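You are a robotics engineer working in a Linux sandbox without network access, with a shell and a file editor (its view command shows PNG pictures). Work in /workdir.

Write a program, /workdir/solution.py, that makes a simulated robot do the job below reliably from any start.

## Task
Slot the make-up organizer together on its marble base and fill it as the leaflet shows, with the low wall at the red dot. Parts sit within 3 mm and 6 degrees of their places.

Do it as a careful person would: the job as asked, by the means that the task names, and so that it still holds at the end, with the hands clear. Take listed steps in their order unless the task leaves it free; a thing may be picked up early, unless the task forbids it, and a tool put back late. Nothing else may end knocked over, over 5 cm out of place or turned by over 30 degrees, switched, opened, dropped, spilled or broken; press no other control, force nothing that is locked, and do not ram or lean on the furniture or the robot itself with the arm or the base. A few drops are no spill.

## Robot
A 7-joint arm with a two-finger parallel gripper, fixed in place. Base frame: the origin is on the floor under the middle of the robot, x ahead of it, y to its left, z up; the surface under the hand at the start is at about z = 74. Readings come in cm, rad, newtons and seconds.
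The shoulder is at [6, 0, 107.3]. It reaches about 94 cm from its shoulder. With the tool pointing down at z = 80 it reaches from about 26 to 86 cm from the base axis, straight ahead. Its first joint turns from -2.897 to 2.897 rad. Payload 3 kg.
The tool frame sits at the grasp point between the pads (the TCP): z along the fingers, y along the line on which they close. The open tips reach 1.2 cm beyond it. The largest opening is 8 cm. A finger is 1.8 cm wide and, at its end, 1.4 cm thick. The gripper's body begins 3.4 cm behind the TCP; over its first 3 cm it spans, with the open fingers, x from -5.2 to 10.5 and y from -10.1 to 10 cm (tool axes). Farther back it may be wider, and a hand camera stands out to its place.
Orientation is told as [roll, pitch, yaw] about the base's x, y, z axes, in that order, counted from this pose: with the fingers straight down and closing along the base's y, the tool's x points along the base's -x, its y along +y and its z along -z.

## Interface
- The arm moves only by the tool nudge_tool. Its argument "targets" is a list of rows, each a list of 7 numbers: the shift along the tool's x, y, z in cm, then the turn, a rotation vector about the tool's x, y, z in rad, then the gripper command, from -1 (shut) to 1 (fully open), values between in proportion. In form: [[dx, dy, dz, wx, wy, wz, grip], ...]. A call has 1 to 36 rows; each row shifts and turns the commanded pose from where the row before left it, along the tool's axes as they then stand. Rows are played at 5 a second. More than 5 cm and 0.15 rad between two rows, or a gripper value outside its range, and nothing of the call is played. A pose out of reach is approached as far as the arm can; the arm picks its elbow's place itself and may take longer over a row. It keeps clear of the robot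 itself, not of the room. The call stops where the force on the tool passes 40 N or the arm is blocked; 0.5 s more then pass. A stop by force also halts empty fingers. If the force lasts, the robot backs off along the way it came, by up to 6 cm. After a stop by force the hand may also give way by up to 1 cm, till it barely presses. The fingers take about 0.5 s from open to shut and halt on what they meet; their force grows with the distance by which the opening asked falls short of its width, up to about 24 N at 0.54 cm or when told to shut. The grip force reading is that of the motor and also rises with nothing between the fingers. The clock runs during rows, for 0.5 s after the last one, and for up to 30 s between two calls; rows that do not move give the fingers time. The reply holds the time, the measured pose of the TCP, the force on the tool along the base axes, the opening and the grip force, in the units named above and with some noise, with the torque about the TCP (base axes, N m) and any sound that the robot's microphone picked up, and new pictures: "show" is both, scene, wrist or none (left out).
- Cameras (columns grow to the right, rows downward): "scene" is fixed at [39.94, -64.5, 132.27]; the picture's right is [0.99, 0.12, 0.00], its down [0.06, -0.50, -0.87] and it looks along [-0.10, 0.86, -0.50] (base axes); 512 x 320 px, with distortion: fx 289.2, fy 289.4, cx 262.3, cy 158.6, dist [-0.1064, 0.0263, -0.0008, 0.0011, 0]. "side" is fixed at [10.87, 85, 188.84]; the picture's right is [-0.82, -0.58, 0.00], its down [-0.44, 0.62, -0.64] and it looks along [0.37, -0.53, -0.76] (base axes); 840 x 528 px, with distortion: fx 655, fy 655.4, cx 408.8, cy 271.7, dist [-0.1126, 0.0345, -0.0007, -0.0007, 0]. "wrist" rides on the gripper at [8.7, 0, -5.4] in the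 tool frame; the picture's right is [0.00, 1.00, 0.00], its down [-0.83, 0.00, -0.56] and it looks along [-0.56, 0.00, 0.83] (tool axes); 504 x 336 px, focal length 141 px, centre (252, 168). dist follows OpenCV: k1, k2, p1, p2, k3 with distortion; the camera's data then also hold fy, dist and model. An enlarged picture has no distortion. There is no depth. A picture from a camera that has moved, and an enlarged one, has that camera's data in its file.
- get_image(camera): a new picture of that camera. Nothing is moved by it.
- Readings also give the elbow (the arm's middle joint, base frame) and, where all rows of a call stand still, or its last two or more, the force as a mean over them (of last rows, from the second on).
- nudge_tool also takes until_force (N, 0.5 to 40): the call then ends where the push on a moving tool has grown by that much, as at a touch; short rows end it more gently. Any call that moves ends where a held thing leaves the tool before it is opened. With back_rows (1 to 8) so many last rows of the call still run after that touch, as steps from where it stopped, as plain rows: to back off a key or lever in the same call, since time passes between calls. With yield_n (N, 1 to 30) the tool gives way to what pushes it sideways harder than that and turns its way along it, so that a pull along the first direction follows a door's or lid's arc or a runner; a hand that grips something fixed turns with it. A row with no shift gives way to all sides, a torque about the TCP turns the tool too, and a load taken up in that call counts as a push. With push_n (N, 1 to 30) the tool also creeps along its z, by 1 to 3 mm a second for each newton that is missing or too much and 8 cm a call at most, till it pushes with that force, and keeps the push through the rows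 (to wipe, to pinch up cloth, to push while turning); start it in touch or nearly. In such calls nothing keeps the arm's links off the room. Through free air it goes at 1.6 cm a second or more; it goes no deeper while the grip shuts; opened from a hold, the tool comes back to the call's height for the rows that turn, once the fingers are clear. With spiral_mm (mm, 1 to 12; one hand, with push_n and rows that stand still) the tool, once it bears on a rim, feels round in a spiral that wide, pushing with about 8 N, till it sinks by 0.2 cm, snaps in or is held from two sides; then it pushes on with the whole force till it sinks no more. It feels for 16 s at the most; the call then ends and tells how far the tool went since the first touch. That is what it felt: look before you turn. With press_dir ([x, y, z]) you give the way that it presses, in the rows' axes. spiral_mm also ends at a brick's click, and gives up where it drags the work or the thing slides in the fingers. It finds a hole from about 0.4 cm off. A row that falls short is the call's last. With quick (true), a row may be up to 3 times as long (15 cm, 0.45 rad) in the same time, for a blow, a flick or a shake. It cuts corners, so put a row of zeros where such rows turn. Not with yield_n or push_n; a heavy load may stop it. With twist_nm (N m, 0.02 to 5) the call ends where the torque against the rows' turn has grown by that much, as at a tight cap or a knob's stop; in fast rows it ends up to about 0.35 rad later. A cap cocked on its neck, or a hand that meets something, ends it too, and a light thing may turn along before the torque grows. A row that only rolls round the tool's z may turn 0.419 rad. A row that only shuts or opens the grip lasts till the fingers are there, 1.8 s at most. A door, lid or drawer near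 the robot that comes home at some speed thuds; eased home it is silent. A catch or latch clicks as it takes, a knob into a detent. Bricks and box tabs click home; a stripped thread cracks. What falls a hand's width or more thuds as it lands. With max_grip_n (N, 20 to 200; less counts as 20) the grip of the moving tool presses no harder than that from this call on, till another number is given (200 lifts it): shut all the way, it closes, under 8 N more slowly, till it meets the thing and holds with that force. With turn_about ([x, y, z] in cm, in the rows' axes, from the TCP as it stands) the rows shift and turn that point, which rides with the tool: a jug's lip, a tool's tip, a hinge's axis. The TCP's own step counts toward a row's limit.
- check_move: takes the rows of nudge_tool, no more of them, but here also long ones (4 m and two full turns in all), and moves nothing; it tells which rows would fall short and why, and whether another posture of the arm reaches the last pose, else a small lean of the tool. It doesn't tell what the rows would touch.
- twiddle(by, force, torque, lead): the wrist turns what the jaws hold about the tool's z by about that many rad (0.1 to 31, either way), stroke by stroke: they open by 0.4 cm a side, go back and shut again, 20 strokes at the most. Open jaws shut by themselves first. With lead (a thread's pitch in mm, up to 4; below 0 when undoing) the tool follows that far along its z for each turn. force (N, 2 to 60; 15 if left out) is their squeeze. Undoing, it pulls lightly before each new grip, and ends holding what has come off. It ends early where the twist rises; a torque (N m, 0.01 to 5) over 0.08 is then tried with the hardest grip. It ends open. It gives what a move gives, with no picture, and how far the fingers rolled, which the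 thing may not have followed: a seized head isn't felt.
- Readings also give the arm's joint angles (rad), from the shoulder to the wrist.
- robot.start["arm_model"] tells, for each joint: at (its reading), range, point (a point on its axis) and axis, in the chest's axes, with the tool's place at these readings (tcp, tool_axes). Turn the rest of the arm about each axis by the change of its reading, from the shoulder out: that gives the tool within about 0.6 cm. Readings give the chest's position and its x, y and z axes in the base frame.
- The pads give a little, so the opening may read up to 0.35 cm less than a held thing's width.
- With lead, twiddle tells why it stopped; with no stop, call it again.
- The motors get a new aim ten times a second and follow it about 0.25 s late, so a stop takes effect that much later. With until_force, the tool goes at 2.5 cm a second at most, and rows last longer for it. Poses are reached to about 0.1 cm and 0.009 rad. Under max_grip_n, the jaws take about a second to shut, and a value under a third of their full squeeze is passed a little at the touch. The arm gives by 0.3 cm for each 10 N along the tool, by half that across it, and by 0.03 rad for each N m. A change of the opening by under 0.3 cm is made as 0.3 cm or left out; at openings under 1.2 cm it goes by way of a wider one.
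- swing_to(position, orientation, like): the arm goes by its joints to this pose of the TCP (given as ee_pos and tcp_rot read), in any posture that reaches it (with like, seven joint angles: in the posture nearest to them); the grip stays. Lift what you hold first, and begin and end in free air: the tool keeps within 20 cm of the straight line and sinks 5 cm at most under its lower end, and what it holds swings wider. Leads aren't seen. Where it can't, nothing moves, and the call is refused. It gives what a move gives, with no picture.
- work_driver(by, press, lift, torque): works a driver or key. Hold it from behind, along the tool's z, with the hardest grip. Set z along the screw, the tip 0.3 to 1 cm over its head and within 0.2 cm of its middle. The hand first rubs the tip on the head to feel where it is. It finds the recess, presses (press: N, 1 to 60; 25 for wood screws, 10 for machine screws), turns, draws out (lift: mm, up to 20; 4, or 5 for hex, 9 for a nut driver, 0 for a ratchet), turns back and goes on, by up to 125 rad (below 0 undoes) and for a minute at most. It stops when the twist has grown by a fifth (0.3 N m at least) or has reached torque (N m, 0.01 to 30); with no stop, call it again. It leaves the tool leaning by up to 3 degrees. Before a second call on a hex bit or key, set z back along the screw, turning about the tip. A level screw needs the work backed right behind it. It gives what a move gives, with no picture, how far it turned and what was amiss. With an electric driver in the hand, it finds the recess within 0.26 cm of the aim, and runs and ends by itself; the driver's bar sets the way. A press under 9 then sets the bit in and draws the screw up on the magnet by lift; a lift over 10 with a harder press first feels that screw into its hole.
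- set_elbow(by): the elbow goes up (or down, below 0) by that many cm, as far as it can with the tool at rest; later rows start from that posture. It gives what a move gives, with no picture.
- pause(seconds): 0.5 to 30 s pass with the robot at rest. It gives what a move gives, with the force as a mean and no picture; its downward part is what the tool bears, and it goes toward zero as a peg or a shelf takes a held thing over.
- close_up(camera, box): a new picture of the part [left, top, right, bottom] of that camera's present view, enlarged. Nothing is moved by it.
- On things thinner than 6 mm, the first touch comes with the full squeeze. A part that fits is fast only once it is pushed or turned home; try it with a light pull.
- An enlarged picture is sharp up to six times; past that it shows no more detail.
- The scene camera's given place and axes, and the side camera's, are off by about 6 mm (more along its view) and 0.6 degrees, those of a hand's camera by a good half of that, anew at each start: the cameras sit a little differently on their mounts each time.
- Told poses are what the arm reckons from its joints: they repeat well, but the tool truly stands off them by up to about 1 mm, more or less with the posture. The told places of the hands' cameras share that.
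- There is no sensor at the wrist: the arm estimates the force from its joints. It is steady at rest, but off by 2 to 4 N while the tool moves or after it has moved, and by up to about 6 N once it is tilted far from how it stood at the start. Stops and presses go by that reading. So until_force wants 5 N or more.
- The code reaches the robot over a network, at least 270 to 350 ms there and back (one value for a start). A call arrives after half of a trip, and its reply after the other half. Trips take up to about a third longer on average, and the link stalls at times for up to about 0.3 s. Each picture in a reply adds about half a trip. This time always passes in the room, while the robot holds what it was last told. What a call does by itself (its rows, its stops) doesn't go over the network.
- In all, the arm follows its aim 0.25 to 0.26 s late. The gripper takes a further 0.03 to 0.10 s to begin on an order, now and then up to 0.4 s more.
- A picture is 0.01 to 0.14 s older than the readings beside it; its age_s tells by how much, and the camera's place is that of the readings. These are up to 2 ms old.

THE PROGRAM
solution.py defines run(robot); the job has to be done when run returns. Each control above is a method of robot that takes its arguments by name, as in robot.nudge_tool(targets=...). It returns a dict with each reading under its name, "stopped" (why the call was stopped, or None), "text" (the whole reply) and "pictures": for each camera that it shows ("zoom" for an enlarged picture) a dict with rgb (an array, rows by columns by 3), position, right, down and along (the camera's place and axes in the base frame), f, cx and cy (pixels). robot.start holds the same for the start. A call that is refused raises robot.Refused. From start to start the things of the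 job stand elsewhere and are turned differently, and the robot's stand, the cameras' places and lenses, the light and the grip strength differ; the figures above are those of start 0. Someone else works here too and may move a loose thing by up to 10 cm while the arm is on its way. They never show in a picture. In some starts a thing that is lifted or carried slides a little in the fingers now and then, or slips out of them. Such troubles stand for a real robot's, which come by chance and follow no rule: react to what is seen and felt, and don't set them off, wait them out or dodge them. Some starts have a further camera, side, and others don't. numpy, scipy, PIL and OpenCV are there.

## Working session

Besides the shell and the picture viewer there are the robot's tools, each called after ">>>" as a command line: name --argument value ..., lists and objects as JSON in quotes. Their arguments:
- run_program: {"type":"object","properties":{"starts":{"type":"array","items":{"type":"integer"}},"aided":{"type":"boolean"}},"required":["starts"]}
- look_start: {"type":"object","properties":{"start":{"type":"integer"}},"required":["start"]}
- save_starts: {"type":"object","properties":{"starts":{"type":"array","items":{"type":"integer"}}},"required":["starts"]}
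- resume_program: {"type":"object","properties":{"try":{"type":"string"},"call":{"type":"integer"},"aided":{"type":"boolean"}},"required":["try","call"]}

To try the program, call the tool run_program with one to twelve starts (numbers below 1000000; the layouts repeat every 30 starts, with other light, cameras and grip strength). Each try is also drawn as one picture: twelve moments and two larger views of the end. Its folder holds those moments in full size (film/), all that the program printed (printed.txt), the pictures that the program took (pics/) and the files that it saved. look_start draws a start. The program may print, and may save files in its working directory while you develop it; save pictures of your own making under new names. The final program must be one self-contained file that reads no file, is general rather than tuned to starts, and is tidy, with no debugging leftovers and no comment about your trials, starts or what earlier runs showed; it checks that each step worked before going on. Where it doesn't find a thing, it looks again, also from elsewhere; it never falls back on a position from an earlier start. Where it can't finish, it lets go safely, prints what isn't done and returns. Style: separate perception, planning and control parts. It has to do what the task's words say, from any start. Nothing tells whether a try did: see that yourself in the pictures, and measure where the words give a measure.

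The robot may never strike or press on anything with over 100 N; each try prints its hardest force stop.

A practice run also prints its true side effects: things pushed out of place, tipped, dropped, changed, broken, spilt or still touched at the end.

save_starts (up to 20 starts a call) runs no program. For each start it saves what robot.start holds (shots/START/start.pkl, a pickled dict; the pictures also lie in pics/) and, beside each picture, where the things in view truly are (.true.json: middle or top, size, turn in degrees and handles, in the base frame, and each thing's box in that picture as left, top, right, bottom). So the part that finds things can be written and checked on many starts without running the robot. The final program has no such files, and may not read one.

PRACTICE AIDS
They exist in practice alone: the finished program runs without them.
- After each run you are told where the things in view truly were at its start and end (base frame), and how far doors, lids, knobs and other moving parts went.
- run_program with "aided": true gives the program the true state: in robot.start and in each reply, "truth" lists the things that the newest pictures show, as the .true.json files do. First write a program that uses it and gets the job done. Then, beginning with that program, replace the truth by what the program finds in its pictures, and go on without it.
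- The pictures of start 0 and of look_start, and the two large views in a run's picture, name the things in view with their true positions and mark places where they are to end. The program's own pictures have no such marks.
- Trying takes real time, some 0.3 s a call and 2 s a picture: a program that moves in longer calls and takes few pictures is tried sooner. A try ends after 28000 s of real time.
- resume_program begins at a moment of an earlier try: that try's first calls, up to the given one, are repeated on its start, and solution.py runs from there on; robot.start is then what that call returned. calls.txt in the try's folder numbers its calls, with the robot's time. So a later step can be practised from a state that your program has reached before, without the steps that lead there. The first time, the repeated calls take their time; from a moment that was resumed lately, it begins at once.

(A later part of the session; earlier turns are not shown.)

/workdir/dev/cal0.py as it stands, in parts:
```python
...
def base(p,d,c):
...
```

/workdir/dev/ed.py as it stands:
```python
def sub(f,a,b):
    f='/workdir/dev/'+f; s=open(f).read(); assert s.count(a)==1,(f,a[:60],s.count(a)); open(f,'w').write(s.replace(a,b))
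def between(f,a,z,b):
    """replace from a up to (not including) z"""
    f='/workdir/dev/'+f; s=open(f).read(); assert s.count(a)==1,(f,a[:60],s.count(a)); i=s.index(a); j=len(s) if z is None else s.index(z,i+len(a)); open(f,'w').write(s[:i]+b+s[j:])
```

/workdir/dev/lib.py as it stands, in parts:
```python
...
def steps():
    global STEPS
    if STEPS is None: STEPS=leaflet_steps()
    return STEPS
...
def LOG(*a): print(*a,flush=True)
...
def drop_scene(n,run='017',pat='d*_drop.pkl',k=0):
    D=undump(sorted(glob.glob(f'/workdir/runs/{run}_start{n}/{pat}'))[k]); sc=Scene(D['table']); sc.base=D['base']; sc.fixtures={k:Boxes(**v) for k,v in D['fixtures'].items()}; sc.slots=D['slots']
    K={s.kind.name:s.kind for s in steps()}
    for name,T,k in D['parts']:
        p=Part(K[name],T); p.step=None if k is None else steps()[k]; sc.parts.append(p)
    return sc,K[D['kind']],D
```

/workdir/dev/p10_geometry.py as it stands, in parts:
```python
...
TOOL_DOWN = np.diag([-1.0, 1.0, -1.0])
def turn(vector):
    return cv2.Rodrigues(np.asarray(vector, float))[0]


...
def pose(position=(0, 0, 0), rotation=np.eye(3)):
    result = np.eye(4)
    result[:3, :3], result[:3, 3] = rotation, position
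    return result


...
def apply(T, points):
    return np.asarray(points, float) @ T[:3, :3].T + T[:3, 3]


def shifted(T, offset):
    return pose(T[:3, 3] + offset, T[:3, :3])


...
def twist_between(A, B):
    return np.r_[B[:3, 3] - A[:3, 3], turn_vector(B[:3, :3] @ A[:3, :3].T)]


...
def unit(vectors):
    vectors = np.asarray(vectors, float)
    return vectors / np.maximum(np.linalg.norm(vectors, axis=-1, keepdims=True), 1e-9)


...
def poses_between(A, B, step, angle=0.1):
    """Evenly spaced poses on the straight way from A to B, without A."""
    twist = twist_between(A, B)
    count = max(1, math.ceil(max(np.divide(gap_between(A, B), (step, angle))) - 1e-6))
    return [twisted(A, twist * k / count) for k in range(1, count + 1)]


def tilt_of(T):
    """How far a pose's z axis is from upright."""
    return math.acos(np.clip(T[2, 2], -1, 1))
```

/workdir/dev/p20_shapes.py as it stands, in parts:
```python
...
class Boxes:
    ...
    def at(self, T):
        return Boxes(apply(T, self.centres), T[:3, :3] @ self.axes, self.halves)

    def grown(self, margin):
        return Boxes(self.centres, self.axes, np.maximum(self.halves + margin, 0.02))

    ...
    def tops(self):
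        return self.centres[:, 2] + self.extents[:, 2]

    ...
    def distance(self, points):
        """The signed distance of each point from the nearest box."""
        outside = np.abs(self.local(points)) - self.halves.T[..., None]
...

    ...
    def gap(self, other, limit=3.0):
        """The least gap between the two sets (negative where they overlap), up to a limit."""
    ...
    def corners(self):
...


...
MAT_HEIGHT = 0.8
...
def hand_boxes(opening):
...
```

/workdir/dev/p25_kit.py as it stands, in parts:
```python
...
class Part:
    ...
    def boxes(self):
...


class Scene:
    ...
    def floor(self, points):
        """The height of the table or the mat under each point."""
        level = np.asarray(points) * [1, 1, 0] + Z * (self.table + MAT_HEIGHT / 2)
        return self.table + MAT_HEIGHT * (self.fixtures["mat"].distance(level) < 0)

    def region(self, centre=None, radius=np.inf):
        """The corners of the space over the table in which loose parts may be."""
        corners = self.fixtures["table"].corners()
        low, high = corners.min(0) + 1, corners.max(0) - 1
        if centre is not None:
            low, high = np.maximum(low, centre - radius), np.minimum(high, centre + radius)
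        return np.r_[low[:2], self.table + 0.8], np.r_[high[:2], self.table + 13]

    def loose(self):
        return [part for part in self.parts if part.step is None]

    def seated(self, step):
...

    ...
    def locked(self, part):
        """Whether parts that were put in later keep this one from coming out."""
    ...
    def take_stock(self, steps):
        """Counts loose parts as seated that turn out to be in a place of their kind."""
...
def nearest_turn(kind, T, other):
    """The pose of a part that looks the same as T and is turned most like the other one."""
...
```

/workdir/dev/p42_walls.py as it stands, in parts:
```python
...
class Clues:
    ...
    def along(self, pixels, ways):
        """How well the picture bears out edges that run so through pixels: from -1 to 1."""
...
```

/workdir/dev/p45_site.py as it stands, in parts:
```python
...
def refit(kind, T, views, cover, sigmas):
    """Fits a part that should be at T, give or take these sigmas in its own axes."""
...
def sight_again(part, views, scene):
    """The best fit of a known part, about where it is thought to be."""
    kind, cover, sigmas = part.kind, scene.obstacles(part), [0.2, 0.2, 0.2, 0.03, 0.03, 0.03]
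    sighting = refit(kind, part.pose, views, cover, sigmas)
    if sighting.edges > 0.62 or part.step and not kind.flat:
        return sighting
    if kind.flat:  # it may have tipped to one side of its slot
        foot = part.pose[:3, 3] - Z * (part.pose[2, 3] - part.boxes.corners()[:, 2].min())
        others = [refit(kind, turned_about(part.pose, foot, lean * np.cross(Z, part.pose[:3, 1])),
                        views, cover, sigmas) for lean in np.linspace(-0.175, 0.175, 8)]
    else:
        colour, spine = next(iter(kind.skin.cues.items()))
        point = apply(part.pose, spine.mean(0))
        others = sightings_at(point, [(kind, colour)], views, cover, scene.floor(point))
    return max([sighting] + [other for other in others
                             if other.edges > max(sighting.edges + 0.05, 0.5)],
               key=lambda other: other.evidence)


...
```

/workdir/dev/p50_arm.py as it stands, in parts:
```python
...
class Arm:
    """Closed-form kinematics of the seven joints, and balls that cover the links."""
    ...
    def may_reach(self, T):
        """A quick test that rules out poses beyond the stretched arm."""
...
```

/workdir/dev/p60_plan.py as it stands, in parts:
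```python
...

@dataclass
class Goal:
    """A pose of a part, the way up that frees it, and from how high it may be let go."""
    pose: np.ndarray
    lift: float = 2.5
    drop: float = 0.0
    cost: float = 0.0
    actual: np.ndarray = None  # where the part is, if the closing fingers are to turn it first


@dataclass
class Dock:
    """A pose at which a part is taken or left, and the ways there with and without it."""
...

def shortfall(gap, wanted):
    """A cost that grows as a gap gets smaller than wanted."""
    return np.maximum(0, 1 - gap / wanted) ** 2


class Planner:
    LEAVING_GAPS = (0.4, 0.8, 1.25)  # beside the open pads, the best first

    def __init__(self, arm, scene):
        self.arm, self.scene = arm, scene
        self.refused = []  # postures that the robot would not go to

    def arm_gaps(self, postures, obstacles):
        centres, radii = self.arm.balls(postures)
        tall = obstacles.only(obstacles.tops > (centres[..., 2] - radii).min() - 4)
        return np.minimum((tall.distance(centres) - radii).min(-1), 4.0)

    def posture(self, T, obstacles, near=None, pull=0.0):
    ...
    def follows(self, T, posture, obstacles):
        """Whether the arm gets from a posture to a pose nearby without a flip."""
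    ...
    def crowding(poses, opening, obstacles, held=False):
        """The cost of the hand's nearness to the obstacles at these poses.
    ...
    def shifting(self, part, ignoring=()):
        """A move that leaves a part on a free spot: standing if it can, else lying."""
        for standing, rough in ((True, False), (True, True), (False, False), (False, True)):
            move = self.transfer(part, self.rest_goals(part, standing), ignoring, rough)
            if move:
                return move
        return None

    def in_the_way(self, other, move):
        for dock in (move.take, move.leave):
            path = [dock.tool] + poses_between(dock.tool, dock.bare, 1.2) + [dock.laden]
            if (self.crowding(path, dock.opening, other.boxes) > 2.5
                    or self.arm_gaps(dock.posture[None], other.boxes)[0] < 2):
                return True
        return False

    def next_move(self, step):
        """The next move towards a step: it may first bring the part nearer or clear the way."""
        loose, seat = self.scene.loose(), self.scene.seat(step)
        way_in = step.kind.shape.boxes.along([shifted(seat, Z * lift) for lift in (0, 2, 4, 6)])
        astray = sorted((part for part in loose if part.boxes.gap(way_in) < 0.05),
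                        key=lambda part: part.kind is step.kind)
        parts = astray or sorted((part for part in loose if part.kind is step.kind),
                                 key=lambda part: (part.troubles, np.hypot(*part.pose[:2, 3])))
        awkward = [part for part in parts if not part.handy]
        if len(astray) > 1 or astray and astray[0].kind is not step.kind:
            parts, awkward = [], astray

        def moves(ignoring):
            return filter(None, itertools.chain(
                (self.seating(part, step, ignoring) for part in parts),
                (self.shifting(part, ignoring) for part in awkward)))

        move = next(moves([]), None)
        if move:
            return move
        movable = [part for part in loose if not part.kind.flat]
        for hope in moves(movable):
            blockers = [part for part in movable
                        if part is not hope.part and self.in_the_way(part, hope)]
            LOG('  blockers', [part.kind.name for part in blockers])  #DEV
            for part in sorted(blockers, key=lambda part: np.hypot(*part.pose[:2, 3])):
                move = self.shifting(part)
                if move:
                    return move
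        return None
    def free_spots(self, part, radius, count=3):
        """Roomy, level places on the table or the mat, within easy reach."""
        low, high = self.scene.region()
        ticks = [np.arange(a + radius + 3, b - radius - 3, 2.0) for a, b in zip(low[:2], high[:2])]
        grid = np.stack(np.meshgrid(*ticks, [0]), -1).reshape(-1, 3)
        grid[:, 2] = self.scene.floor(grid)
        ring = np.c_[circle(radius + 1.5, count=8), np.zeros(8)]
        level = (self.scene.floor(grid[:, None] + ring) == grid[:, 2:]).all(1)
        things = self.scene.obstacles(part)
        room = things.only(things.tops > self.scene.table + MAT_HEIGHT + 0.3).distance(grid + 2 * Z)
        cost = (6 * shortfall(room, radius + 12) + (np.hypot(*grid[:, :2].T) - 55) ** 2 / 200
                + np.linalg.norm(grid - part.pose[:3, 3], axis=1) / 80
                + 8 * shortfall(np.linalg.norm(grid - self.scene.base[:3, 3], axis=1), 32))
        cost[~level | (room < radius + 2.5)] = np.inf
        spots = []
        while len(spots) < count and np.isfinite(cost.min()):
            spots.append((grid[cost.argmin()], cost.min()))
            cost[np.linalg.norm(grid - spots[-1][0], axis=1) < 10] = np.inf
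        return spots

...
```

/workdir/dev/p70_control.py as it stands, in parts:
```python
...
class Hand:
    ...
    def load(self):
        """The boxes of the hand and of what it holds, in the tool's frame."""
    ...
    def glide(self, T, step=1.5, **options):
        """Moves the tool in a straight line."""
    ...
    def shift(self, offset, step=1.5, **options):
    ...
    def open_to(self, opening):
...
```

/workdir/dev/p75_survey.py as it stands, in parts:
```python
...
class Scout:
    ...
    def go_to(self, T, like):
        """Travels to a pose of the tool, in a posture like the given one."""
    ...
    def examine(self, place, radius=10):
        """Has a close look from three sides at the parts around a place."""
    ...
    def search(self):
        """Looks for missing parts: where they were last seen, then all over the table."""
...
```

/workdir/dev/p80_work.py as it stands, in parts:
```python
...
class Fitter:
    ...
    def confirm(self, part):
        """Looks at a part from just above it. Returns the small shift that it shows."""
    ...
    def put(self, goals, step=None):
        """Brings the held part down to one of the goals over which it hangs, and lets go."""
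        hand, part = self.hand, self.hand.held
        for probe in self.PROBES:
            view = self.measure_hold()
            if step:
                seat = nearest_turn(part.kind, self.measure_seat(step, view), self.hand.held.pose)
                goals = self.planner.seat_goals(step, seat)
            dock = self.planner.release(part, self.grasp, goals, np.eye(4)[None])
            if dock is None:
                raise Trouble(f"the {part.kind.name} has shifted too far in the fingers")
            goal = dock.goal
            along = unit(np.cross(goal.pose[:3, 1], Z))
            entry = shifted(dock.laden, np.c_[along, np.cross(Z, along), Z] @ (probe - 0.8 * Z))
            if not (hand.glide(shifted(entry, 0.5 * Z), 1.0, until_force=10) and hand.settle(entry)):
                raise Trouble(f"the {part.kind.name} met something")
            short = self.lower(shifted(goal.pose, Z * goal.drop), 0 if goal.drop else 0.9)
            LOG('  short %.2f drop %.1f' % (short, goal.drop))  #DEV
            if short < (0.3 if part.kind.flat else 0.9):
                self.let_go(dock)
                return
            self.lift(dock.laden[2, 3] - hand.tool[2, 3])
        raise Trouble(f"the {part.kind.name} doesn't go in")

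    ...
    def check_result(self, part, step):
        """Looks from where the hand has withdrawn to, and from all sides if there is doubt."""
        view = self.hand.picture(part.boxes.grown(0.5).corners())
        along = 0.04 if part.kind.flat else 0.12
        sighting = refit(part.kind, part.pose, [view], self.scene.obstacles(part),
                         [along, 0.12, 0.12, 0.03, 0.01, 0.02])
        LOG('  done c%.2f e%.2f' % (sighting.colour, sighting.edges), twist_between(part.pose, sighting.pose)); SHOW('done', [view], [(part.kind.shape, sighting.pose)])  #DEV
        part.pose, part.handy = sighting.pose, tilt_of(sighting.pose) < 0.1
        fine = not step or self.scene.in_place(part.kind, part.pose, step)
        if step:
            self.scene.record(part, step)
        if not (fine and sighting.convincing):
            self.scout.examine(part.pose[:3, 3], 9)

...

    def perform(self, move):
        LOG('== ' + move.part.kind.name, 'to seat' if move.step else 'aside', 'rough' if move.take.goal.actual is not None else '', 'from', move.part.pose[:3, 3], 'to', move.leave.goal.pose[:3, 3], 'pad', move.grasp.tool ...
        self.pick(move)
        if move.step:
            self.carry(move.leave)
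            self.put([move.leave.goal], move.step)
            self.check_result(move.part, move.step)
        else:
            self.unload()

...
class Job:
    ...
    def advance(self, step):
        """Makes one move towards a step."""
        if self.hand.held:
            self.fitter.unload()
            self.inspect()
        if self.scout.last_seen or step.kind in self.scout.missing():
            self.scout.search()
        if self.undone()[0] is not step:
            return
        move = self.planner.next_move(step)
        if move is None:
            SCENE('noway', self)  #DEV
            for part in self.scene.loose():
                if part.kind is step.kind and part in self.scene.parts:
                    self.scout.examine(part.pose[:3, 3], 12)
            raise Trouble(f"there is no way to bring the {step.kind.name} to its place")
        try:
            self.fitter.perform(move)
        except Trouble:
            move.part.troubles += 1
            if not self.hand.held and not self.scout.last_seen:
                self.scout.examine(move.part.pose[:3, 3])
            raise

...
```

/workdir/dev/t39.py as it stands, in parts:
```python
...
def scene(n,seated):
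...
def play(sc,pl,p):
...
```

View /workdir/pics/a.png

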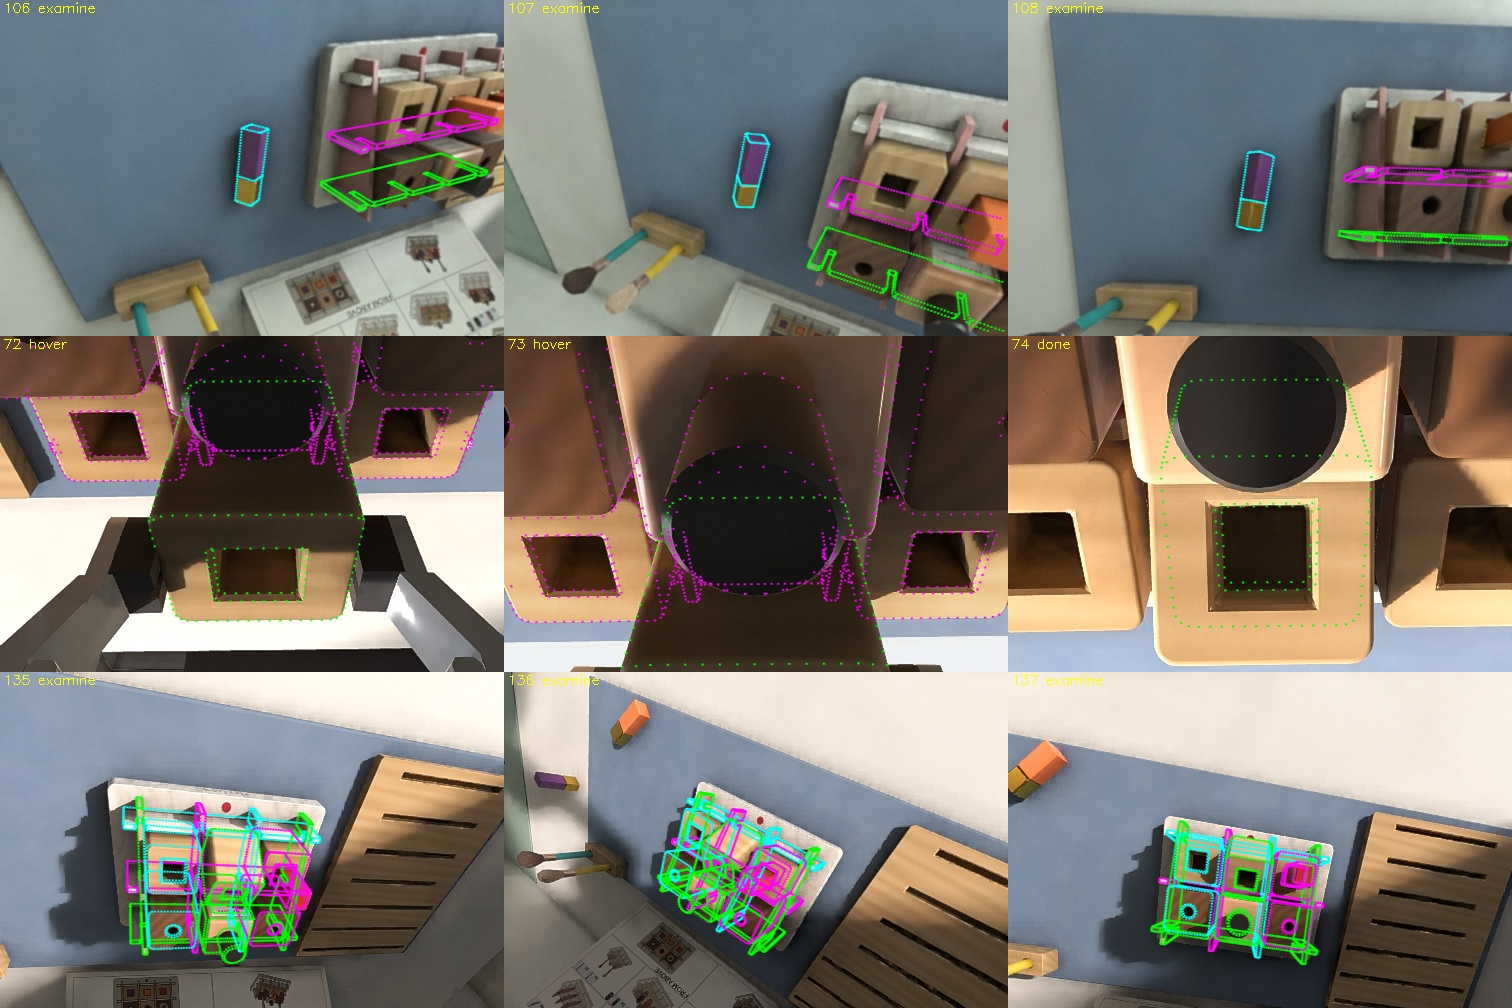

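```bash
cd /workdir/runs; python3 - <<'E'
import glob,re,collections,numpy as np
D=collections.defaultdict(list); S=collections.defaultdict(list); H=collections.defaultdict(list)
for f in glob.glob('01[68]_*/log.txt')+glob.glob('021_*/log.txt'):
    k=None
    for l in open(f):
        m=re.search(r'== (\w+ \w+|bottle) (to seat|aside)',l)
        if m: k=m.group(1).split()[-1] if 'lip' in l or 'brush' in l else m.group(1); k+=' '+m.group(2); drop=0
        m=re.search(r'short (\S+) drop (\S+)',l)
        if m: drop=float(m.group(2)); S[k,drop].append(float(m.group(1)))
        m=re.search(r'done c(\S+) e(\S+)',l)
        if m: D[k,drop].append(float(m.group(2)))
        m=re.search(r'host c(\S+) e(\S+)',l)
        if m: H[k].append(float(m.group(2)))
for k in sorted(D): print(k,len(D[k]),np.sort(D[k])[:7],'med',np.median(D[k]),'| short',np.sort(S[k])[::-1][:9])
for k in H: print('host',k,len(H[k]),np.sort(H[k])[:14])
E
cd ../dev; grep -n -A22 'class Sighting' p*.py | cut -d: -f2- | cut -c1-130; grep -n -A18 '^def judge' p*.py | cut -c1-150
```

```text
('bottle aside', 0.0) 2 [0.8  0.86] med 0.8300000000000001 | short [-0.1  -0.29]
('bottle to seat', 0.0) 32 [0.62 0.64 0.67 0.71 0.71 0.71 0.72] med 0.78 | short [0.15 0.15 0.11 0.11 0.11 0.11 0.1  0.1  0.09]
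('brush aside', 0.0) 26 [0.37 0.41 0.41 0.44 0.5  0.52 0.63] med 0.665 | short [0.22 0.21 0.15 0.13 0.1  0.09 0.08 0.08 0.07]
('brush to seat', 0.0) 59 [0.54 0.56 0.56 0.57 0.59 0.59 0.59] med 0.7 | short [3.83 3.73 0.63 0.4  0.21 0.2  0.2  0.17 0.17]
('dark holder aside', 0.0) 6 [0.29 0.55 0.62 0.89 0.91 0.94] med 0.755 | short [ 0.03  0.01 -0.01 -0.3  -0.3  -0.3 ]
('dark holder to seat', 0.0) 62 [0.65 0.68 0.7  0.72 0.72 0.75 0.75] med 0.86 | short [5.79 5.73 0.08 0.07 0.07 0.05 0.03 0.03 0.02]
('dark holder to seat', 0.6) 6 [0.84 0.85 0.85 0.87 0.9  0.94] med 0.86 | short [ 0.08  0.07 -0.03 -0.03 -0.03 -0.03]
('lipstick aside', 0.0) 7 [0.45 0.61 0.81 0.86 0.9  0.91 0.93] med 0.86 | short [ 0.07  0.05  0.05 -0.1  -0.1  -0.3  -0.3 ]
('lipstick to seat', 0.0) 95 [0.8  0.81 0.81 0.82 0.82 0.82 0.83] med 0.89 | short [2.87 2.86 2.76 2.68 1.4  0.15 0.14 0.12 0.1 ]
('low wall to seat', 0.0) 35 [0.73 0.77 0.84 0.84 0.85 0.85 0.85] med 0.89 | short [0.55 0.49 0.35 0.26 0.12 0.07 0.03 0.03 0.02]
('medium wall to seat', 0.0) 46 [0.83 0.85 0.85 0.86 0.87 0.87 0.88] med 0.91 | short [0.44 0.35 0.18 0.18 0.18 0.14 0.13 0.08 0.07]
('pale holder aside', 0.0) 9 [0.4  0.46 0.57 0.83 0.9  0.92 0.94] med 0.9 | short [ 0.11  0.09  0.08  0.08  0.07 -0.03 -0.1  -0.3  -0.3 ]
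('pale holder to seat', 0.0) 1 [0.73] med 0.73 | short [-0.02]
('pale holder to seat', 0.6) 61 [0.7  0.71 0.75 0.76 0.77 0.77 0.79] med 0.87 | short [3.74 3.73 3.72 3.72 3.71 3.68 3.45 3.43 1.99]
('pale holder to seat', 1.0) 3 [0.8  0.94 0.95] med 0.94 | short [0.02 0.02 0.01]
('pale holder to seat', 1.4) 2 [0.86 0.91] med 0.885 | short [ 2.9   2.55  0.06 -0.06]
('pale holder to seat', 1.9) 29 [0.42 0.72 0.72 0.74 0.76 0.77 0.84] med 0.89 | short [2.48 2.44 2.43 2.42 2.42 2.42 2.41 2.4  2.39]
('pink wall to seat', 0.0) 154 [0.4  0.8  0.84 0.85 0.87 0.87 0.87] med 0.96 | short [5.04 4.77 4.74 4.68 4.54 4.53 4.53 4.52 4.52]
('tall wall to seat', 0.0) 62 [0.42 0.68 0.7  0.82 0.82 0.84 0.84] med 0.9 | short [0.46 0.45 0.42 0.41 0.41 0.4  0.4  0.4  0.39]
host lipstick to seat 100 [0.   0.19 0.27 0.5  0.62 0.69 0.69 0.7  0.71 0.71 0.71 0.72 0.73 0.73]
host brush to seat 63 [0.41 0.54 0.55 0.59 0.61 0.63 0.63 0.64 0.65 0.65 0.65 0.65 0.66 0.66]
140:class Sighting:
 Kind
 np.ndarray
 float  # the share of its skin that has the right colour
 float  # the share of its edges that were found
 float  # how much of the pictures it explains
p40_find.py-146-
p40_find.py-147-    @property

p40_find.py-149-        return self.colour > 0.35 and self.edges > 0.36 and self.colour + self.edges > 1.1
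p40_find.py-150-
p40_find.py-151-    @property

p40_find.py-153-        """Enough for a part that was there a moment ago, in whatever light."""
p40_find.py-154-        return self.edges > 0.33 and (self.colour > 0.2 or self.kind.flat)
p40_find.py-155-
p40_find.py-156-

p40_find.py-158-    """How well the pictures bear out a pose."""
p40_find.py-159-    colour, area = kind.skin.share(T, views, cover)
p40_find.py-160-    hits = edge_hits(kind.shape, T, views, cover)
p40_find.py-161-    evidence = 0.3 * area * (colour - 0.5) + kind.shape.spacing * (hits - 0.35).sum()
p40_find.py-162-    return Sighting(kind, T, colour, hits.sum() / max(len(hits), 1), evidence / len(views))
p40_find.py:165:def judge(kind, T, views, cover):
p40_find.py-166-    """Rates a pose; a holder is turned over if its hole says so."""
p40_find.py-167-    found = rate(kind, T, views, cover)
p40_find.py-168-    if kind.hollow:
p40_find.py-169-        over = rate(kind, T @ pose(rotation=turn(X * math.pi)), views, cover)
p40_find.py-170-        if over.evidence > found.evidence + 0.6 * np.sign(T[2, 2] + 0.5):
p40_find.py-171-            return over
p40_find.py-172-    return found
p40_find.py-173-
p40_find.py-174-
p40_find.py-175-def views_of(point, views, cover, count=5):
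p40_find.py-176-    """The sharpest views that show a point."""
p40_find.py-177-    chosen = [view for view in views if view.contains(view.project(point)[0], 6)
p40_find.py-178-              and not (cover + view.robot).hide(point[None], view.eye)[0]]
p40_find.py-179-    return sorted(chosen, key=lambda view: np.linalg.norm(view.eye - point) / view.f)[:count]
p40_find.py-180-
p40_find.py-181-
p40_find.py-182-LEVEL = [0.7, 0.7, 0.05, 0.004, 0.004, 0.14]  # how unsure the pose of a part on the flat is
p40_find.py-183-ANYHOW = [0.6, 0.6, 0.6, 0.14, 0.14, 0.14]
```

```bash
cd /workdir/runs; for d in 021_start204 021_start206 021_start209 021_start181 021_start192 021_start186; do echo $d; grep -E 'TROUBLE|lost|found|aside|rough|unseated|blockers|no route|refused' $d/log.txt | awk 'NR>11' | cut -c1-165; done
```

```text
021_start204
1044 == pale holder aside rough from [ 86.573 -18.739  76.664] to [ 44.506 -34.618  76.603] pad [0.078 0.    2.69 ] tilts 16 15 cost 9.1 0.7
1058   lost pale holder [ 73.673 -24.301  97.144]
1058 TROUBLE the pale holder slipped out of the fingers
1073   found pale holder [ 70.846 -31.886  76.395] tilt 90 c0.99 e0.85
1098   refused [-0.864  0.634  0.243  1.566  0.908  1.084  1.147] [ 0.579  0.235 -0.211  2.072  2.437 -0.287 -2.128]
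1101   refused [-0.143  0.433  0.017  1.82   1.679  0.398 -0.497] [ 0.579  0.235 -0.211  2.072  2.437 -0.287 -2.128]
1103   refused [ 0.232  0.333 -0.113  1.948  2.054  0.059 -1.3  ] [ 0.579  0.235 -0.211  2.072  2.437 -0.287 -2.128]
1283   refused [-0.574  0.747  0.145  1.208  0.703  1.332  1.272] [ 0.545  0.755 -0.192  1.126 -0.353  1.89  -0.688]
021_start206
 626   lost dark holder [51.091  3.671 87.36 ]
 626 TROUBLE the dark holder slipped out of the fingers
 641   found dark holder [50.469  3.53  78.46 ] tilt 0 c0.98 e0.80
 763   lost bottle [ 68.813 -12.742  92.812]
 763 TROUBLE the bottle slipped out of the fingers
 773   lost pale holder [ 70.162 -11.737  77.488]
 780   found bottle [ 70.644 -11.997  80.165] tilt 48 c0.87 e0.76
 780   found pale holder [72.497 -6.711 78.365] tilt 50 c0.69 e0.64
 880   refused [-0.052  0.51   0.003  1.733 -0.284  0.908 -1.445] [ 1.339  0.134 -1.177  2.441  2.45  -0.002 -2.248]
 935   blockers ['teal brush', 'yellow brush']
 945 == yellow brush aside  from [ 77.296 -21.117  82.691] to [ 41.305 -34.884  74.689] pad [-0.838  0.     3.183] tilts 53 35 cost 2.2 1.9
 994 == pale holder aside rough from [ 84.542 -18.53   76.624] to [ 30.415 -45.774  76.529] pad [-1.539  0.     2.297] tilts 8 8 cost 2.0 0.8
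1142   no route [ 30.7 -11.2  82.1]
1145   no route [ 30.8  -11.22  87.07]
1147   refused [-1.079  0.042  0.826  2.583  2.855 -0.564 -1.243] [ 0.079  0.174  0.026  2.325  0.01   0.77  -3.048]
1148   refused [-1.079  0.042  0.826  2.583  2.855 -0.564 -1.243] [-0.5    0.108  0.426  2.454  1.433  0.103 -2.145]
1150   refused [-0.801  0.075  0.644  2.529  2.103 -0.234 -1.646] [-0.5    0.108  0.426  2.454  1.433  0.103 -2.145]
1152   lost orange lipstick [ 56.597 -11.947  90.738]
1152 TROUBLE the orange lipstick slipped out of the fingers
1161   found orange lipstick [ 54.487 -19.481  75.745] tilt 89 c0.83 e0.72
1172 == orange lipstick aside rough from [ 54.394 -19.42   75.841] to [ 44.455 -19.734  77.529] pad [-0.812  0.     2.812] tilts 45 45 cost 2.6 1.6
1316   refused [-0.695  0.773  0.253  1.295  0.679  1.117  1.342] [ 0.399  0.693 -0.062  1.319 -0.45   1.75  -0.648]
021_start209
 421   found pink wall [56.296 46.997 78.487] tilt 1 c0.86 e0.64
 494   found pink wall [52.055 46.931 78.504] tilt 0 c0.87 e0.59
 734   lost pink wall [60.778 45.098 86.682]
 734 TROUBLE the pink wall slipped out of the fingers
 760   found pink wall [59.977 45.723 79.072] tilt 0 c0.92 e0.73
1227   lost purple lipstick [ 60.234 -24.345  86.89 ]
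1227 TROUBLE the purple lipstick slipped out of the fingers
1235   found purple lipstick [ 56.521 -27.322  74.961] tilt 90 c0.81 e0.72
1314   refused [-0.48   0.609  0.182  1.447  0.747  1.196  1.272] [ 0.626  0.694 -0.025  1.238 -0.608  1.697 -0.888]
021_start181
 696   blockers ['yellow brush', 'teal brush']
 708 == yellow brush aside  from [ 77.145 -25.981  82.644] to [ 35.209 -51.796  74.678] pad [-0.838  0.     3.183] tilts 53 35 cost 2.1 2.5
 770   blockers ['teal brush']
 774 == teal brush aside  from [ 77.108 -31.951  82.715] to [35.209 46.204 74.84 ] pad [-0.812  0.     3.212] tilts 45 42 cost 1.3 2.9
 819 == dark holder aside rough from [ 89.311 -26.936  77.64 ] to [ 42.319 -22.686  77.517] pad [-0.183  0.     3.138] tilts 38 38 cost 5.4 2.2
 990   lost pale holder [ 67.192 -26.648  79.882]
 990 TROUBLE the pale holder slipped out of the fingers
1008   found pale holder [ 67.081 -26.738  77.436] tilt 1 c0.96 e0.85
1321   lost yellow brush [ 35.146 -52.053  90.399]
1321 TROUBLE the yellow brush slipped out of the fingers
1329   found yellow brush [ 31.338 -56.112  74.803] tilt 87 c0.97 e0.69
021_start192
 861 == pale holder aside rough from [ 85.142 -25.64   76.665] to [ 36.368 -43.721  76.529] pad [-1.422  0.     2.69 ] tilts 15 15 cost 9.3 0.8
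 910 == pale holder aside  from [ 36.323 -43.815  76.467] to [ 29.978 -50.111  76.229] pad [-0.212  0.    -1.612] tilts 45 45 cost 1.2 1.4
 923 TROUBLE the pale holder isn't as it was
1118   refused [-0.651  0.679  0.188  1.353  0.744  1.082  1.419] [ 0.431  0.661 -0.103  1.277 -0.436  1.815 -0.688]
1181 TROUBLE the yellow brush has shifted too far in the fingers
1196   lost yellow brush [ 41.258 -34.831  81.332]
1212   found yellow brush [ 41.203 -34.936  81.529] tilt 0 c0.87 e0.74
021_start186
 319 == tall wall to seat rough from [82.17  31.971 78.223] to [74.072  5.981 78.913] pad [-0.078  0.     2.59 ] tilts 17 15 cost 3.1 0.2
 737 TROUBLE the dark holder could not be gripped
 785   blockers ['pale holder', 'pale holder', 'yellow brush', 'teal brush']
 785 == pale holder aside  from [ 62.844 -22.082  77.352] to [ 41.131 -35.666  76.494] pad [0.  0.  2.3] tilts 1 0 cost 0.0 0.3
 824   blockers ['pale holder', 'yellow brush', 'teal brush']
 825 == pale holder aside  from [ 69.732 -21.068  77.345] to [41.131 34.334 76.494] pad [0.  0.  2.3] tilts 1 0 cost 0.0 0.8
 854   blockers ['yellow brush', 'teal brush', 'orange lipstick']
 854 == orange lipstick aside  from [ 55.668 -22.644  78.533] to [ 49.171 -17.626  77.494] pad [0.  0.  2.9] tilts 1 0 cost 0.0 0.2
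 885   blockers ['yellow brush', 'teal brush']
 898 == yellow brush aside  from [ 82.064 -20.925  82.545] to [40.021 15.224 74.655] pad [-0.838  0.     3.183] tilts 52 35 cost 2.0 3.2
 916   refused [ 0.431  0.819 -0.787  1.522 -0.482  0.592  1.506] [ 0.421  0.046 -0.016  2.178  0.024  1.534  0.032]
 947   blockers ['teal brush']
 952 == teal brush aside  from [ 82.017 -26.944  82.539] to [40.021 53.224 74.816] pad [-0.812  0.     3.212] tilts 44 42 cost 1.2 3.8
 998 == bottle aside rough from [ 82.484 -43.39   76.172] to [ 37.931 -48.866  76.194] pad [ 1.712  0.    -3.012] tilts 44 45 cost 4.5 3.1
1013   refused [-0.202  1.091 -0.408  1.065 -0.41   0.513 -1.991] [-1.171  0.811  0.019  1.29   0.366  1.735  0.472]
1285 == purple lipstick aside rough from [ 91.101 -22.942  77.637] to [ 49.171 -23.626  77.494] pad [-0.183  0.     2.838] tilts 38 38 cost 4.6 1.4
```

```bash
cd /workdir/dev; export OMP_NUM_THREADS=1 OPENBLAS_NUM_THREADS=1; python3 - <<'E'
from ed import *
sub('p60_plan.py','''def shortfall(gap, wanted):''','''@dataclass
class Push:
    """A straight stroke of the fingertips against a part, and where it should leave the part."""
    part: Part
    start: np.ndarray
    end: np.ndarray
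    posture: np.ndarray
    result: np.ndarray
    cost: float


def shortfall(gap, wanted):''')
sub('p60_plan.py',"""the best first

    def __init__""","""the best first
    PUSH_OPENING = 1.0

    def __init__""")
sub('p60_plan.py','''    def in_the_way(self, other, move):''','''    def stroke(self, part, result, tip, way, bearing, obstacles):
        """The best push along a way that ends with the fingertips at a point."""
        best, hand = None, hand_boxes(self.PUSH_OPENING)
        for quarter, lean in itertools.product(range(4), (0, 0.4, -0.4, 0.8, -0.8)):
            R = turn(Z * (bearing + quarter * math.pi / 2)) @ TOOL_DOWN @ turn(Y * lean)
            end = pose(tip - 1.2 * R[:, 2] + 0.9 * abs(math.sin(lean)) * Z, R)
            line = [shifted(end, -back * way) for back in np.arange(0, 32, 0.5)]
            count = 1 + max(k for k, T in enumerate(line[:-1])
                            if not k or hand.at(T).gap(part.boxes, 0.7) < 0.6)
            start, above = line[count], [shifted(line[count], Z * up) for up in range(1, 8)]
            cost = 2 * abs(lean) + self.crowding(line[:count + 1] + above, self.PUSH_OPENING, obstacles)
            if cost < (best.cost if best else np.inf) and hand.along(above).gap(part.boxes) > 0.3:
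                posture, comfort = self.posture(start, obstacles)
                if (cost + comfort < (best.cost if best else np.inf)
                        and all(self.follows(T, posture, obstacles) for T in (above[-1], end))):
                    best = Push(part, start, end, posture, result, cost + comfort)
        return best

    def pressing(self, part, step):
        """A push that sends a holder home, if it has stuck on the way down into its cell."""
        seat = nearest_turn(part.kind, self.scene.seat(step), part.pose)
        miss = twist_between(seat, part.pose)
        if not (part.kind.hollow and np.abs(miss[:2]).max() < 0.6 and 0 < miss[2] < 2.8
                and np.linalg.norm(miss[3:]) < 0.15):
            return None
        return self.stroke(part, seat, apply(seat, Z * (part.kind.height / 2 - 0.1)), -Z,
                           math.atan2(seat[1, 0], seat[0, 0]), self.scene.obstacles(part))

    def grip_room(self, kind, T, obstacles):
        """The least crowding with which a part could be gripped from above."""
        least = np.inf
        for grasp in kind.grasps:
            for tool in T @ kind.symmetries @ grasp.tool:
                if tool[2, 2] < -0.9 and abs(tool[2, 1]) < 0.2 and self.arm.may_reach(tool):
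                    least = min(least, self.crowding([tool], min(grasp.width + 2.2, 8), obstacles))
        return least

    def shoving(self, part):
        """A level push that takes a part to where there is room to grip it."""
        kind, obstacles = part.kind, self.scene.obstacles(part)
        corners, (low, high) = part.boxes.corners(), self.scene.region()
        longest = part.pose[:3, np.argmax(kind.shape.size * np.hypot(*part.pose[:2, :3]))]
        slim, hopes = kind.shape.boxes.grown(-0.3), []
        for bearing in math.atan2(longest[1], longest[0]) + np.arange(12) * math.tau / 12:
            way = turn(Z * bearing) @ X
            for length in (4, 8, 13):
                result = shifted(part.pose, length * way)
                swept = slim.along([shifted(T, 0.2 * Z) for T in poses_between(part.pose, result, 1)])
                if (swept.gap(obstacles) < min(0.05, slim.at(part.pose).gap(obstacles))
                        or (np.minimum(result[:3, 3] - low, high - result[:3, 3])[:2] < 5).any()):
                    break
                hopes.append((3 * self.grip_room(kind, result, obstacles) + 0.1 * length
                              + abs(math.sin(2 * (bearing - math.atan2(longest[1], longest[0])))),
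                              bearing, result))
        best, limit = None, np.inf
        for (cost, bearing, result), level in itertools.product(
                sorted(hopes, key=lambda hope: hope[0]), (0.3, 0.8, 1.6)):
            if cost + level >= limit:
                continue
            way, tip = turn(Z * bearing) @ X, result[:3, 3].copy()
            tip[2] = corners[:, 2].min() + level
            behind = ((part.pose[:3, 3] - corners) @ way).max() + 0.9
            push = tip[2] < corners[:, 2].max() - 0.1 and self.stroke(
                part, result, tip - behind * way, way, bearing, obstacles)
            if push and cost + level + push.cost < limit:
                best, limit = push, cost + level + push.cost
        return best

    def in_the_way(self, other, move):''')
sub('p60_plan.py','''        move = next(moves([]), None)
        if move:''','''        presses = (self.pressing(part, step) for part in parts if part.troubles % 2 == 0)
        move = next(filter(None, itertools.chain(presses, moves([]))), None)
        if move:''')
sub('p60_plan.py','''                if move:
                    return move
        return None

    def free_spots''','''                if move:
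                    return move
        return next(filter(None, map(self.shoving, parts or awkward)), None)

    def free_spots''')
sub('p60_plan.py','''                + np.linalg.norm(grid - part.pose[:3, 3], axis=1) / 80
''','''                + np.linalg.norm(grid - part.pose[:3, 3], axis=1) / 80
                + 4 * shortfall(np.minimum(grid - low, high - grid)[:, :2].min(1), 22)
''')
sub('p80_work.py','''        if not (fine and sighting.convincing):''','''        if not (fine and sighting.convincing and sighting.edges > 0.6):''')
sub('p80_work.py','''    def perform(self, move):
''','''    def push(self, push):
        hand, part = self.hand, push.part
        LOG('== ' + part.kind.name, 'push from', part.pose[:3, 3], 'to', push.result[:3, 3], 'tool', push.start[:3, 3], push.end[:3, 3], 'cost %.1f' % push.cost)  #DEV
        hand.open_to(self.planner.PUSH_OPENING)
        self.scout.go_to(shifted(push.start, 7 * Z), push.posture)
        self.confirm(part)
        if hand.glide(push.start, 1.0, until_force=8):
            hand.glide(push.end, 0.4, until_force=14)
            hand.shift(unit(push.start[:3, 3] - push.end[:3, 3]))
            part.pose = push.result
        hand.shift(7 * Z, 1.0, until_force=12)
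        part.troubles += 1
        self.scene.take_stock(self.scout.steps)
        self.scout.examine(part.pose[:3, 3], 12)

    def perform(self, move):
''')
sub('p80_work.py','''            self.fitter.perform(move)
''','''            (self.fitter.push if isinstance(move, Push) else self.fitter.perform)(move)
''')
sub('p45_site.py','''    if sighting.edges > 0.62 or part.step and not kind.flat:
        return sighting
''','''    if sighting.edges > 0.62 or part.step and kind.round:
        return sighting
''')
sub('p45_site.py','''    else:
        colour, spine''','''    elif part.step:  # it may have stuck on its way down
        others = [refit(kind, shifted(part.pose, Z * rise), views, cover, sigmas)
                  for rise in np.arange(0.6, part.step.depth, 0.6)]
    else:
        colour, spine''')
E
cat > t41.py <<'E'
# Monte Carlo: a part dropped near the organizer; is there a plan?
from t39 import *
import lib
lib.LOG=lambda *a:None
def trial(seed):
    rng=np.random.default_rng(seed); n=int(rng.integers(30)); k=int(rng.choice([0,1,2,3,4,5,6]+list(range(7,18))*2))
    sc,pl=scene(n,k); step=steps()[k]; kind=step.kind
    p=min((p for p in sc.loose() if p.kind is kind),key=lambda p:np.hypot(*p.pose[:2,3]))
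    src=p.pose[:3,3]; 
    for q in sc.loose():
        if q.kind is kind and q is not p: sc.parts.remove(q)
    while True:
        u=rng.uniform(.3,1); c=src*(1-u)+sc.seat(step)[:3,3]*u+rng.normal(0,5,3); c[2]=sc.floor(c)
        st=pose(Z*kind.height/2) if (not kind.flat and not kind.round and rng.random()<.25) else kind.lying
        p.pose=pose(c,turn(Z*rng.uniform(0,7)))@st
        if p.boxes.gap(sc.obstacles(p))>-.15 and (sc.floor(p.boxes.corners())==c[2]).mean()>.6: break
    out=[]; t0=time.time(); c0=p.pose[:3,3]-sc.base[:3,3]
    for i in range(7):
        m=pl.next_move(step)
        if not m: out.append('FAIL'); break
        if isinstance(m,Push): out.append('PUSH%s(%.0f)'%((m.result-p.pose)[:2,3].round(),m.cost)); p.pose=m.result; p.pose[2,3]-=p.boxes.corners()[:,2].min()-sc.floor(p.boxes.corners()).max(); continue
        out.append(('' if m.part is p else m.part.kind.name[:4])+('seat' if m.step else '>')+('~' if m.take.goal.actual is not None else ''))
        m.part.pose=m.leave.goal.pose; m.part.handy=tilt_of(m.part.pose)<.1
        if m.step: break
    else: out.append('LOOP')
    print(seed,'L%d'%n,k,kind.name,c0[:2].round(),'%.0fs'%(time.time()-t0),*out,flush=True)
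    return sc,pl,p,step
if __name__=='__main__':
    for s in range(int(sys.argv[1]),int(sys.argv[2])): trial(s)
E
cat > t42.py <<'E'
from t39 import *
for run,n,k in (('021',205,0),('021',187,1)):
    sc,_,D=drop_scene(n,run,'s*noway.pkl',k); pl=Planner(Arm(pickle.load(open(f'../shots/{n%30}/start.pkl','rb'))),sc)
    step=next(s for s in steps() if not sc.seated(s)); t0=time.time(); m=pl.next_move(step); print(n,'%.0fs'%(time.time()-t0),m and (m.part.pose[:3,3],m.result[:3,3],m.start,m.end[:3,3],m.cost))
F=pickle.load(open('fallen.pkl','rb'))
for n in (4,14):
    sc,kind,D=drop_scene(n); T,Ps=F[n]; p=Part(kind,T); sc.parts.append(p); pl=Planner(Arm(pickle.load(open(f'../shots/{n}/start.pkl','rb'))),sc)
    t0=time.time(); m=pl.shoving(p);  print(n,'%.0fs'%(time.time()-t0),m and (m.part.pose[:3,3],m.result[:3,3],m.start,m.end[:3,3],m.cost))
E
python3 t42.py
```

```text
205 16s None
187 20s None
4 1s None
14 1s None
```

```bash
cd /workdir/dev; export OMP_NUM_THREADS=1 OPENBLAS_NUM_THREADS=1; cat > t43.py <<'E'
from t39 import *
sc,_,D=drop_scene(205,'021','s*noway.pkl',0); pl=Planner(Arm(pickle.load(open(f'../shots/25/start.pkl','rb'))),sc)
p=[p for p in sc.loose() if 'purple' in p.kind.name][0]; print(p.pose, sc.table, sc.base[:3,3]); ob=sc.obstacles(p)
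for d in (0,4,8,13): print(d,pl.grip_room(p.kind,shifted(p.pose,-d*Y),ob))
print(p.boxes.corners()[:,2].min(), p.kind.shape.boxes.grown(-.3).at(p.pose).gap(ob))
sc,_,D=drop_scene(187,'021','s*noway.pkl',1); pl=Planner(Arm(pickle.load(open(f'../shots/7/start.pkl','rb'))),sc)
p=[p for p in sc.loose() if 'pale' in p.kind.name][0]; step=next(s for s in steps() if not sc.seated(s)); print(p.pose,sc.seat(step))
E
python3 t43.py; sed -n '/^def sightings_at/,/^def find_parts/p' p40_find.py; sed -n '/^def find_parts/,$p' p40_find.py
```

```text
[[-0.1   0.09 -0.99 65.22]
 [-0.74  0.65  0.13  2.25]
 [ 0.66  0.75  0.   76.07]
 [ 0.    0.    0.    1.  ]] 73.85815220182207 [63.59 21.06 76.5 ]
0 inf
4 inf
8 inf
13 inf
74.65619766540446 0.4403846001806103
[[ 0.86  0.01  0.51 60.84]
 [-0.01  1.    0.01 11.07]
 [-0.51 -0.01  0.86 81.21]
 [ 0.    0.    0.    1.  ]] [[ 1.   -0.   -0.   60.9 ]
 [ 0.    1.   -0.   10.95]
 [ 0.    0.    1.   79.15]
 [ 0.    0.    0.    1.  ]]
def sightings_at(point, cues, views, cover, floor):
    """The ways in which a part could lie at a point; a cue is a kind and its colour there."""
    views = views_of(point, views, cover)
    if len(views) < 2:
        return []
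    guesses = []
    for kind, colour in cues:
        for stance in (turn(X * math.pi / 2 * k) for k in range(3)):
            turns = len(kind.symmetries) if abs(stance[2, 2]) > 0.5 else 1
            rotations = [turn(Z * yaw) @ stance for yaw in np.arange(0, math.tau / turns, 0.262)]
            poses = np.array([pose(point + offset - R @ spot, R) for R in rotations
                              for spot in kind.skin.cues[colour] for offset in (0 * X, X, -X, Y, -Y)])
            heights, lowest = poses[:, 2, 3], floor + np.abs(stance[2]) @ kind.shape.size / 2
            poses[:, 2, 3] = np.where(heights < lowest + 2.5, lowest, heights)
            T = align_skin(kind.skin, poses[kind.skin.merits(poses, views).argmax()], views, LEVEL)
            if kind.shape.boxes.at(T).gap(cover) > -1.5 - kind.sunk:
                guesses.append((kind.skin.merits(T[None], views)[0], kind, T))
    least = 0.6 * max([merit for merit, _, _ in guesses] + [0])
    return [sight(kind, T, views, cover) for merit, kind, T in guesses if merit > least]


def find_parts(kinds, views, scene, low, high):
def find_parts(kinds, views, scene, low, high):
    """Looks in a region for as many parts of each kind as the list names."""
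    families, found, wanted = {}, [], list(kinds)
    for kind in kinds:
        for colour in kind.skin.cues:
            families.setdefault("wood" if colour in WOODS else colour, []).append((kind, colour))
    sightings, cover = [], scene.obstacles()
    for name, members in families.items():
        cues = list(dict.fromkeys(members))
        for point in colour_blobs([COLOURS.index(colour) for _, colour in members], views, cover,
                                  low, high, 2.4 if name == "wood" else 1.0, len(members) + 5):
            sightings += sightings_at(point, cues, views, cover, scene.floor(point))
    for sighting in sorted(sightings, key=lambda sighting: -sighting.evidence):
        boxes = sighting.kind.shape.boxes.at(sighting.pose)
        slack = sighting.kind.sunk + 0.55
        if sighting.convincing and sighting.kind in wanted and -slack < boxes.gap(cover) < 0.6:
            wanted.remove(sighting.kind)
            found.append(sighting)
            cover += boxes
        elif sighting.edges > .36 and boxes.gap(cover) > -slack:  #DEV
            LOG('  rejected', sighting.kind.name, sighting.pose[:3, 3], '%.2f %.2f gap %.2f' % (sighting.colour, sighting.edges, boxes.gap(cover)))  #DEV
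    return found
```

```bash
cd /workdir/dev; export OMP_NUM_THREADS=1 OPENBLAS_NUM_THREADS=1; python3 - <<'E'
from ed import *
between('p60_plan.py','    def shoving(self, part):','    def in_the_way','''    def shoving(self, part):
        """A level push that takes a part to where there is room to grip it."""
        kind, T, obstacles = part.kind, part.pose, self.scene.obstacles(part)
        corners, (low, high) = part.boxes.corners(), self.scene.region()
        longest = T[:3, np.argmax(kind.shape.size * np.hypot(*T[:2, :3]))]
        heading, slim, hopes = math.atan2(longest[1], longest[0]), kind.shape.boxes.grown(-0.3), []
        for angle in np.arange(12) * math.tau / 12:
            way = turn(Z * (heading + angle)) @ X
            climb = Z * np.clip(longest[2] * math.cos(angle), 0, 0.15)
            for length in (4, 8, 13, 18):
                swept = slim.along([shifted(T, s * (way + climb) + 0.2 * Z) for s in range(1, length)])
                result = self.scene.settled(kind, shifted(T, length * way))
                if (swept.gap(obstacles) < min(0.05, slim.at(T).gap(obstacles))
                        or np.minimum(result[:3, 3] - low, high - result[:3, 3])[:2].min() < 5):
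                    break
                hopes.append((3 * self.grip_room(kind, result, obstacles) + 0.1 * length
                              + abs(math.sin(2 * angle)), heading + angle, result))
        best, limit = None, np.inf
        for (cost, bearing, result), level in itertools.product(
                sorted(hopes, key=lambda hope: hope[0]), (0.3, 0.8, 1.6)):
            way, height = turn(Z * bearing) @ X, corners[:, 2].min() + level
            if cost + level < limit and height < corners[:, 2].max():
                behind = ((T[:3, 3] - corners) @ way).max() + 0.9
                push = self.stroke(part, result, np.r_[result[:2, 3], height] - behind * way, way,
                                   bearing, obstacles)
                if push and cost + level + push.cost < limit:
                    best, limit = push, cost + level + push.cost
        return best

''')
sub('p25_kit.py','''        """The height of the table or the mat under each point."""
        level = np.asarray(points) * [1, 1, 0] + Z * (self.table + MAT_HEIGHT / 2)
        return self.table + MAT_HEIGHT * (self.fixtures["mat"].distance(level) < 0)
''','''        """The height of the table or the mat under each point."""
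        level = np.asarray(points) * [1, 1, 0] + Z * (self.table + MAT_HEIGHT / 2)
        return self.table + MAT_HEIGHT * (self.fixtures["mat"].distance(level) < 0)

    def settled(self, kind, T):
        """The pose of a part once it has tipped onto its lowest face and lies on what is under it."""
        axis = 1 if kind.flat else np.argmax(np.abs(T[2, :3]))
        up = T[:3, axis] * np.sign(T[2, axis])
        rotation = turn(unit(np.cross(up, Z)) * math.acos(min(up[2], 1))) @ T[:3, :3]
        boxes = kind.shape.boxes.at(pose(T[:3, 3] * [1, 1, 0], rotation))
        on_rack = self.fixtures["rack"].gap(boxes.grown([0, 0, 0]).at(pose(Z * (self.table + 1.5)))) < 0
        floor = self.fixtures["rack"].tops[0] if on_rack else self.floor(boxes.corners()).max()
        return pose(np.r_[T[:2, 3], floor - boxes.corners()[:, 2].min()], rotation)
'''.replace('.grown([0, 0, 0])',''))
sub('p80_work.py','''            if short < (0.3 if part.kind.flat else 0.9):''','''            if short < (0.3 if part.kind.flat or goal.drop > 1 else 0.9):''')
sub('p60_plan.py','''    def next_move(self, step):
        """The next move towards a step: it may first bring the part nearer or clear the way."""''','''    def next_move(self, step, *later):
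        """The next move towards a step: it may first bring the part nearer or clear the way."""''')
sub('p60_plan.py','''        movable = [part for part in loose if not part.kind.flat]
''','''        movable = [part for part in self.scene.parts if part.step in (None, *later)
                   and not part.kind.flat and not self.scene.locked(part)]
''')
sub('p80_work.py','self.planner.next_move(step)','self.planner.next_move(*self.steps[self.steps.index(step):])')
E
sed -i 's/m=pl.next_move(step); print(n,.*/m=pl.next_move(*steps()[steps().index(step):]); print(n,"%.0fs"%(time.time()-t0),m and ((m.part.pose[:3,3],m.result[:3,3],m.start,m.end[:3,3],m.cost) if isinstance(m,Push) else (m.part.kind.name,m.step is not None)))/' t42.py; python3 t42.py
cat > t44.py <<'E'
from t39 import *
sc,_,D=drop_scene(187,'021','s*noway.pkl',1); pl=Planner(Arm(pickle.load(open(f'../shots/7/start.pkl','rb'))),sc)
sc.parts=[p for p in sc.parts if 'red' not in p.kind.name]; p=[p for p in sc.loose() if 'pale' in p.kind.name][0]; play(sc,pl,p)
E
python3 t44.py
```

```text
205 36s (array([65.22,  2.25, 76.07]), array([64.68, -1.71, 75.66]), array([[-0.13, -0.99,  0.  , 65.66],
       [-0.99,  0.13,  0.  ,  5.53],
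       [ 0.  ,  0.  , -1.  , 76.66],
       [ 0.  ,  0.  ,  0.  ,  1.  ]]), array([64.99,  0.58, 76.66]), np.float64(0.5964979935846524))
  blockers ['red lipstick']
187 16s ('red lipstick', False)
4 1s None
14 2s (array([82.46, 15.68, 75.73]), array([80.66, 19.26, 76.  ]), array([[-0.82, -0.45,  0.35, 85.39],
       [-0.41,  0.89,  0.18,  8.82],
       [-0.39,  0.  , -0.92, 77.8 ],
       [ 0.  ,  0.  ,  0.  ,  1.  ]]), array([85.16,  9.27, 77.8 ]), np.float64(0.8549215352273773))
    * pale holder seat   pad [1.58 0.   2.69] to [60.9  10.95 79.15] 0 tilts 16 15 cost 1.4 0.2 2.7 3s
```

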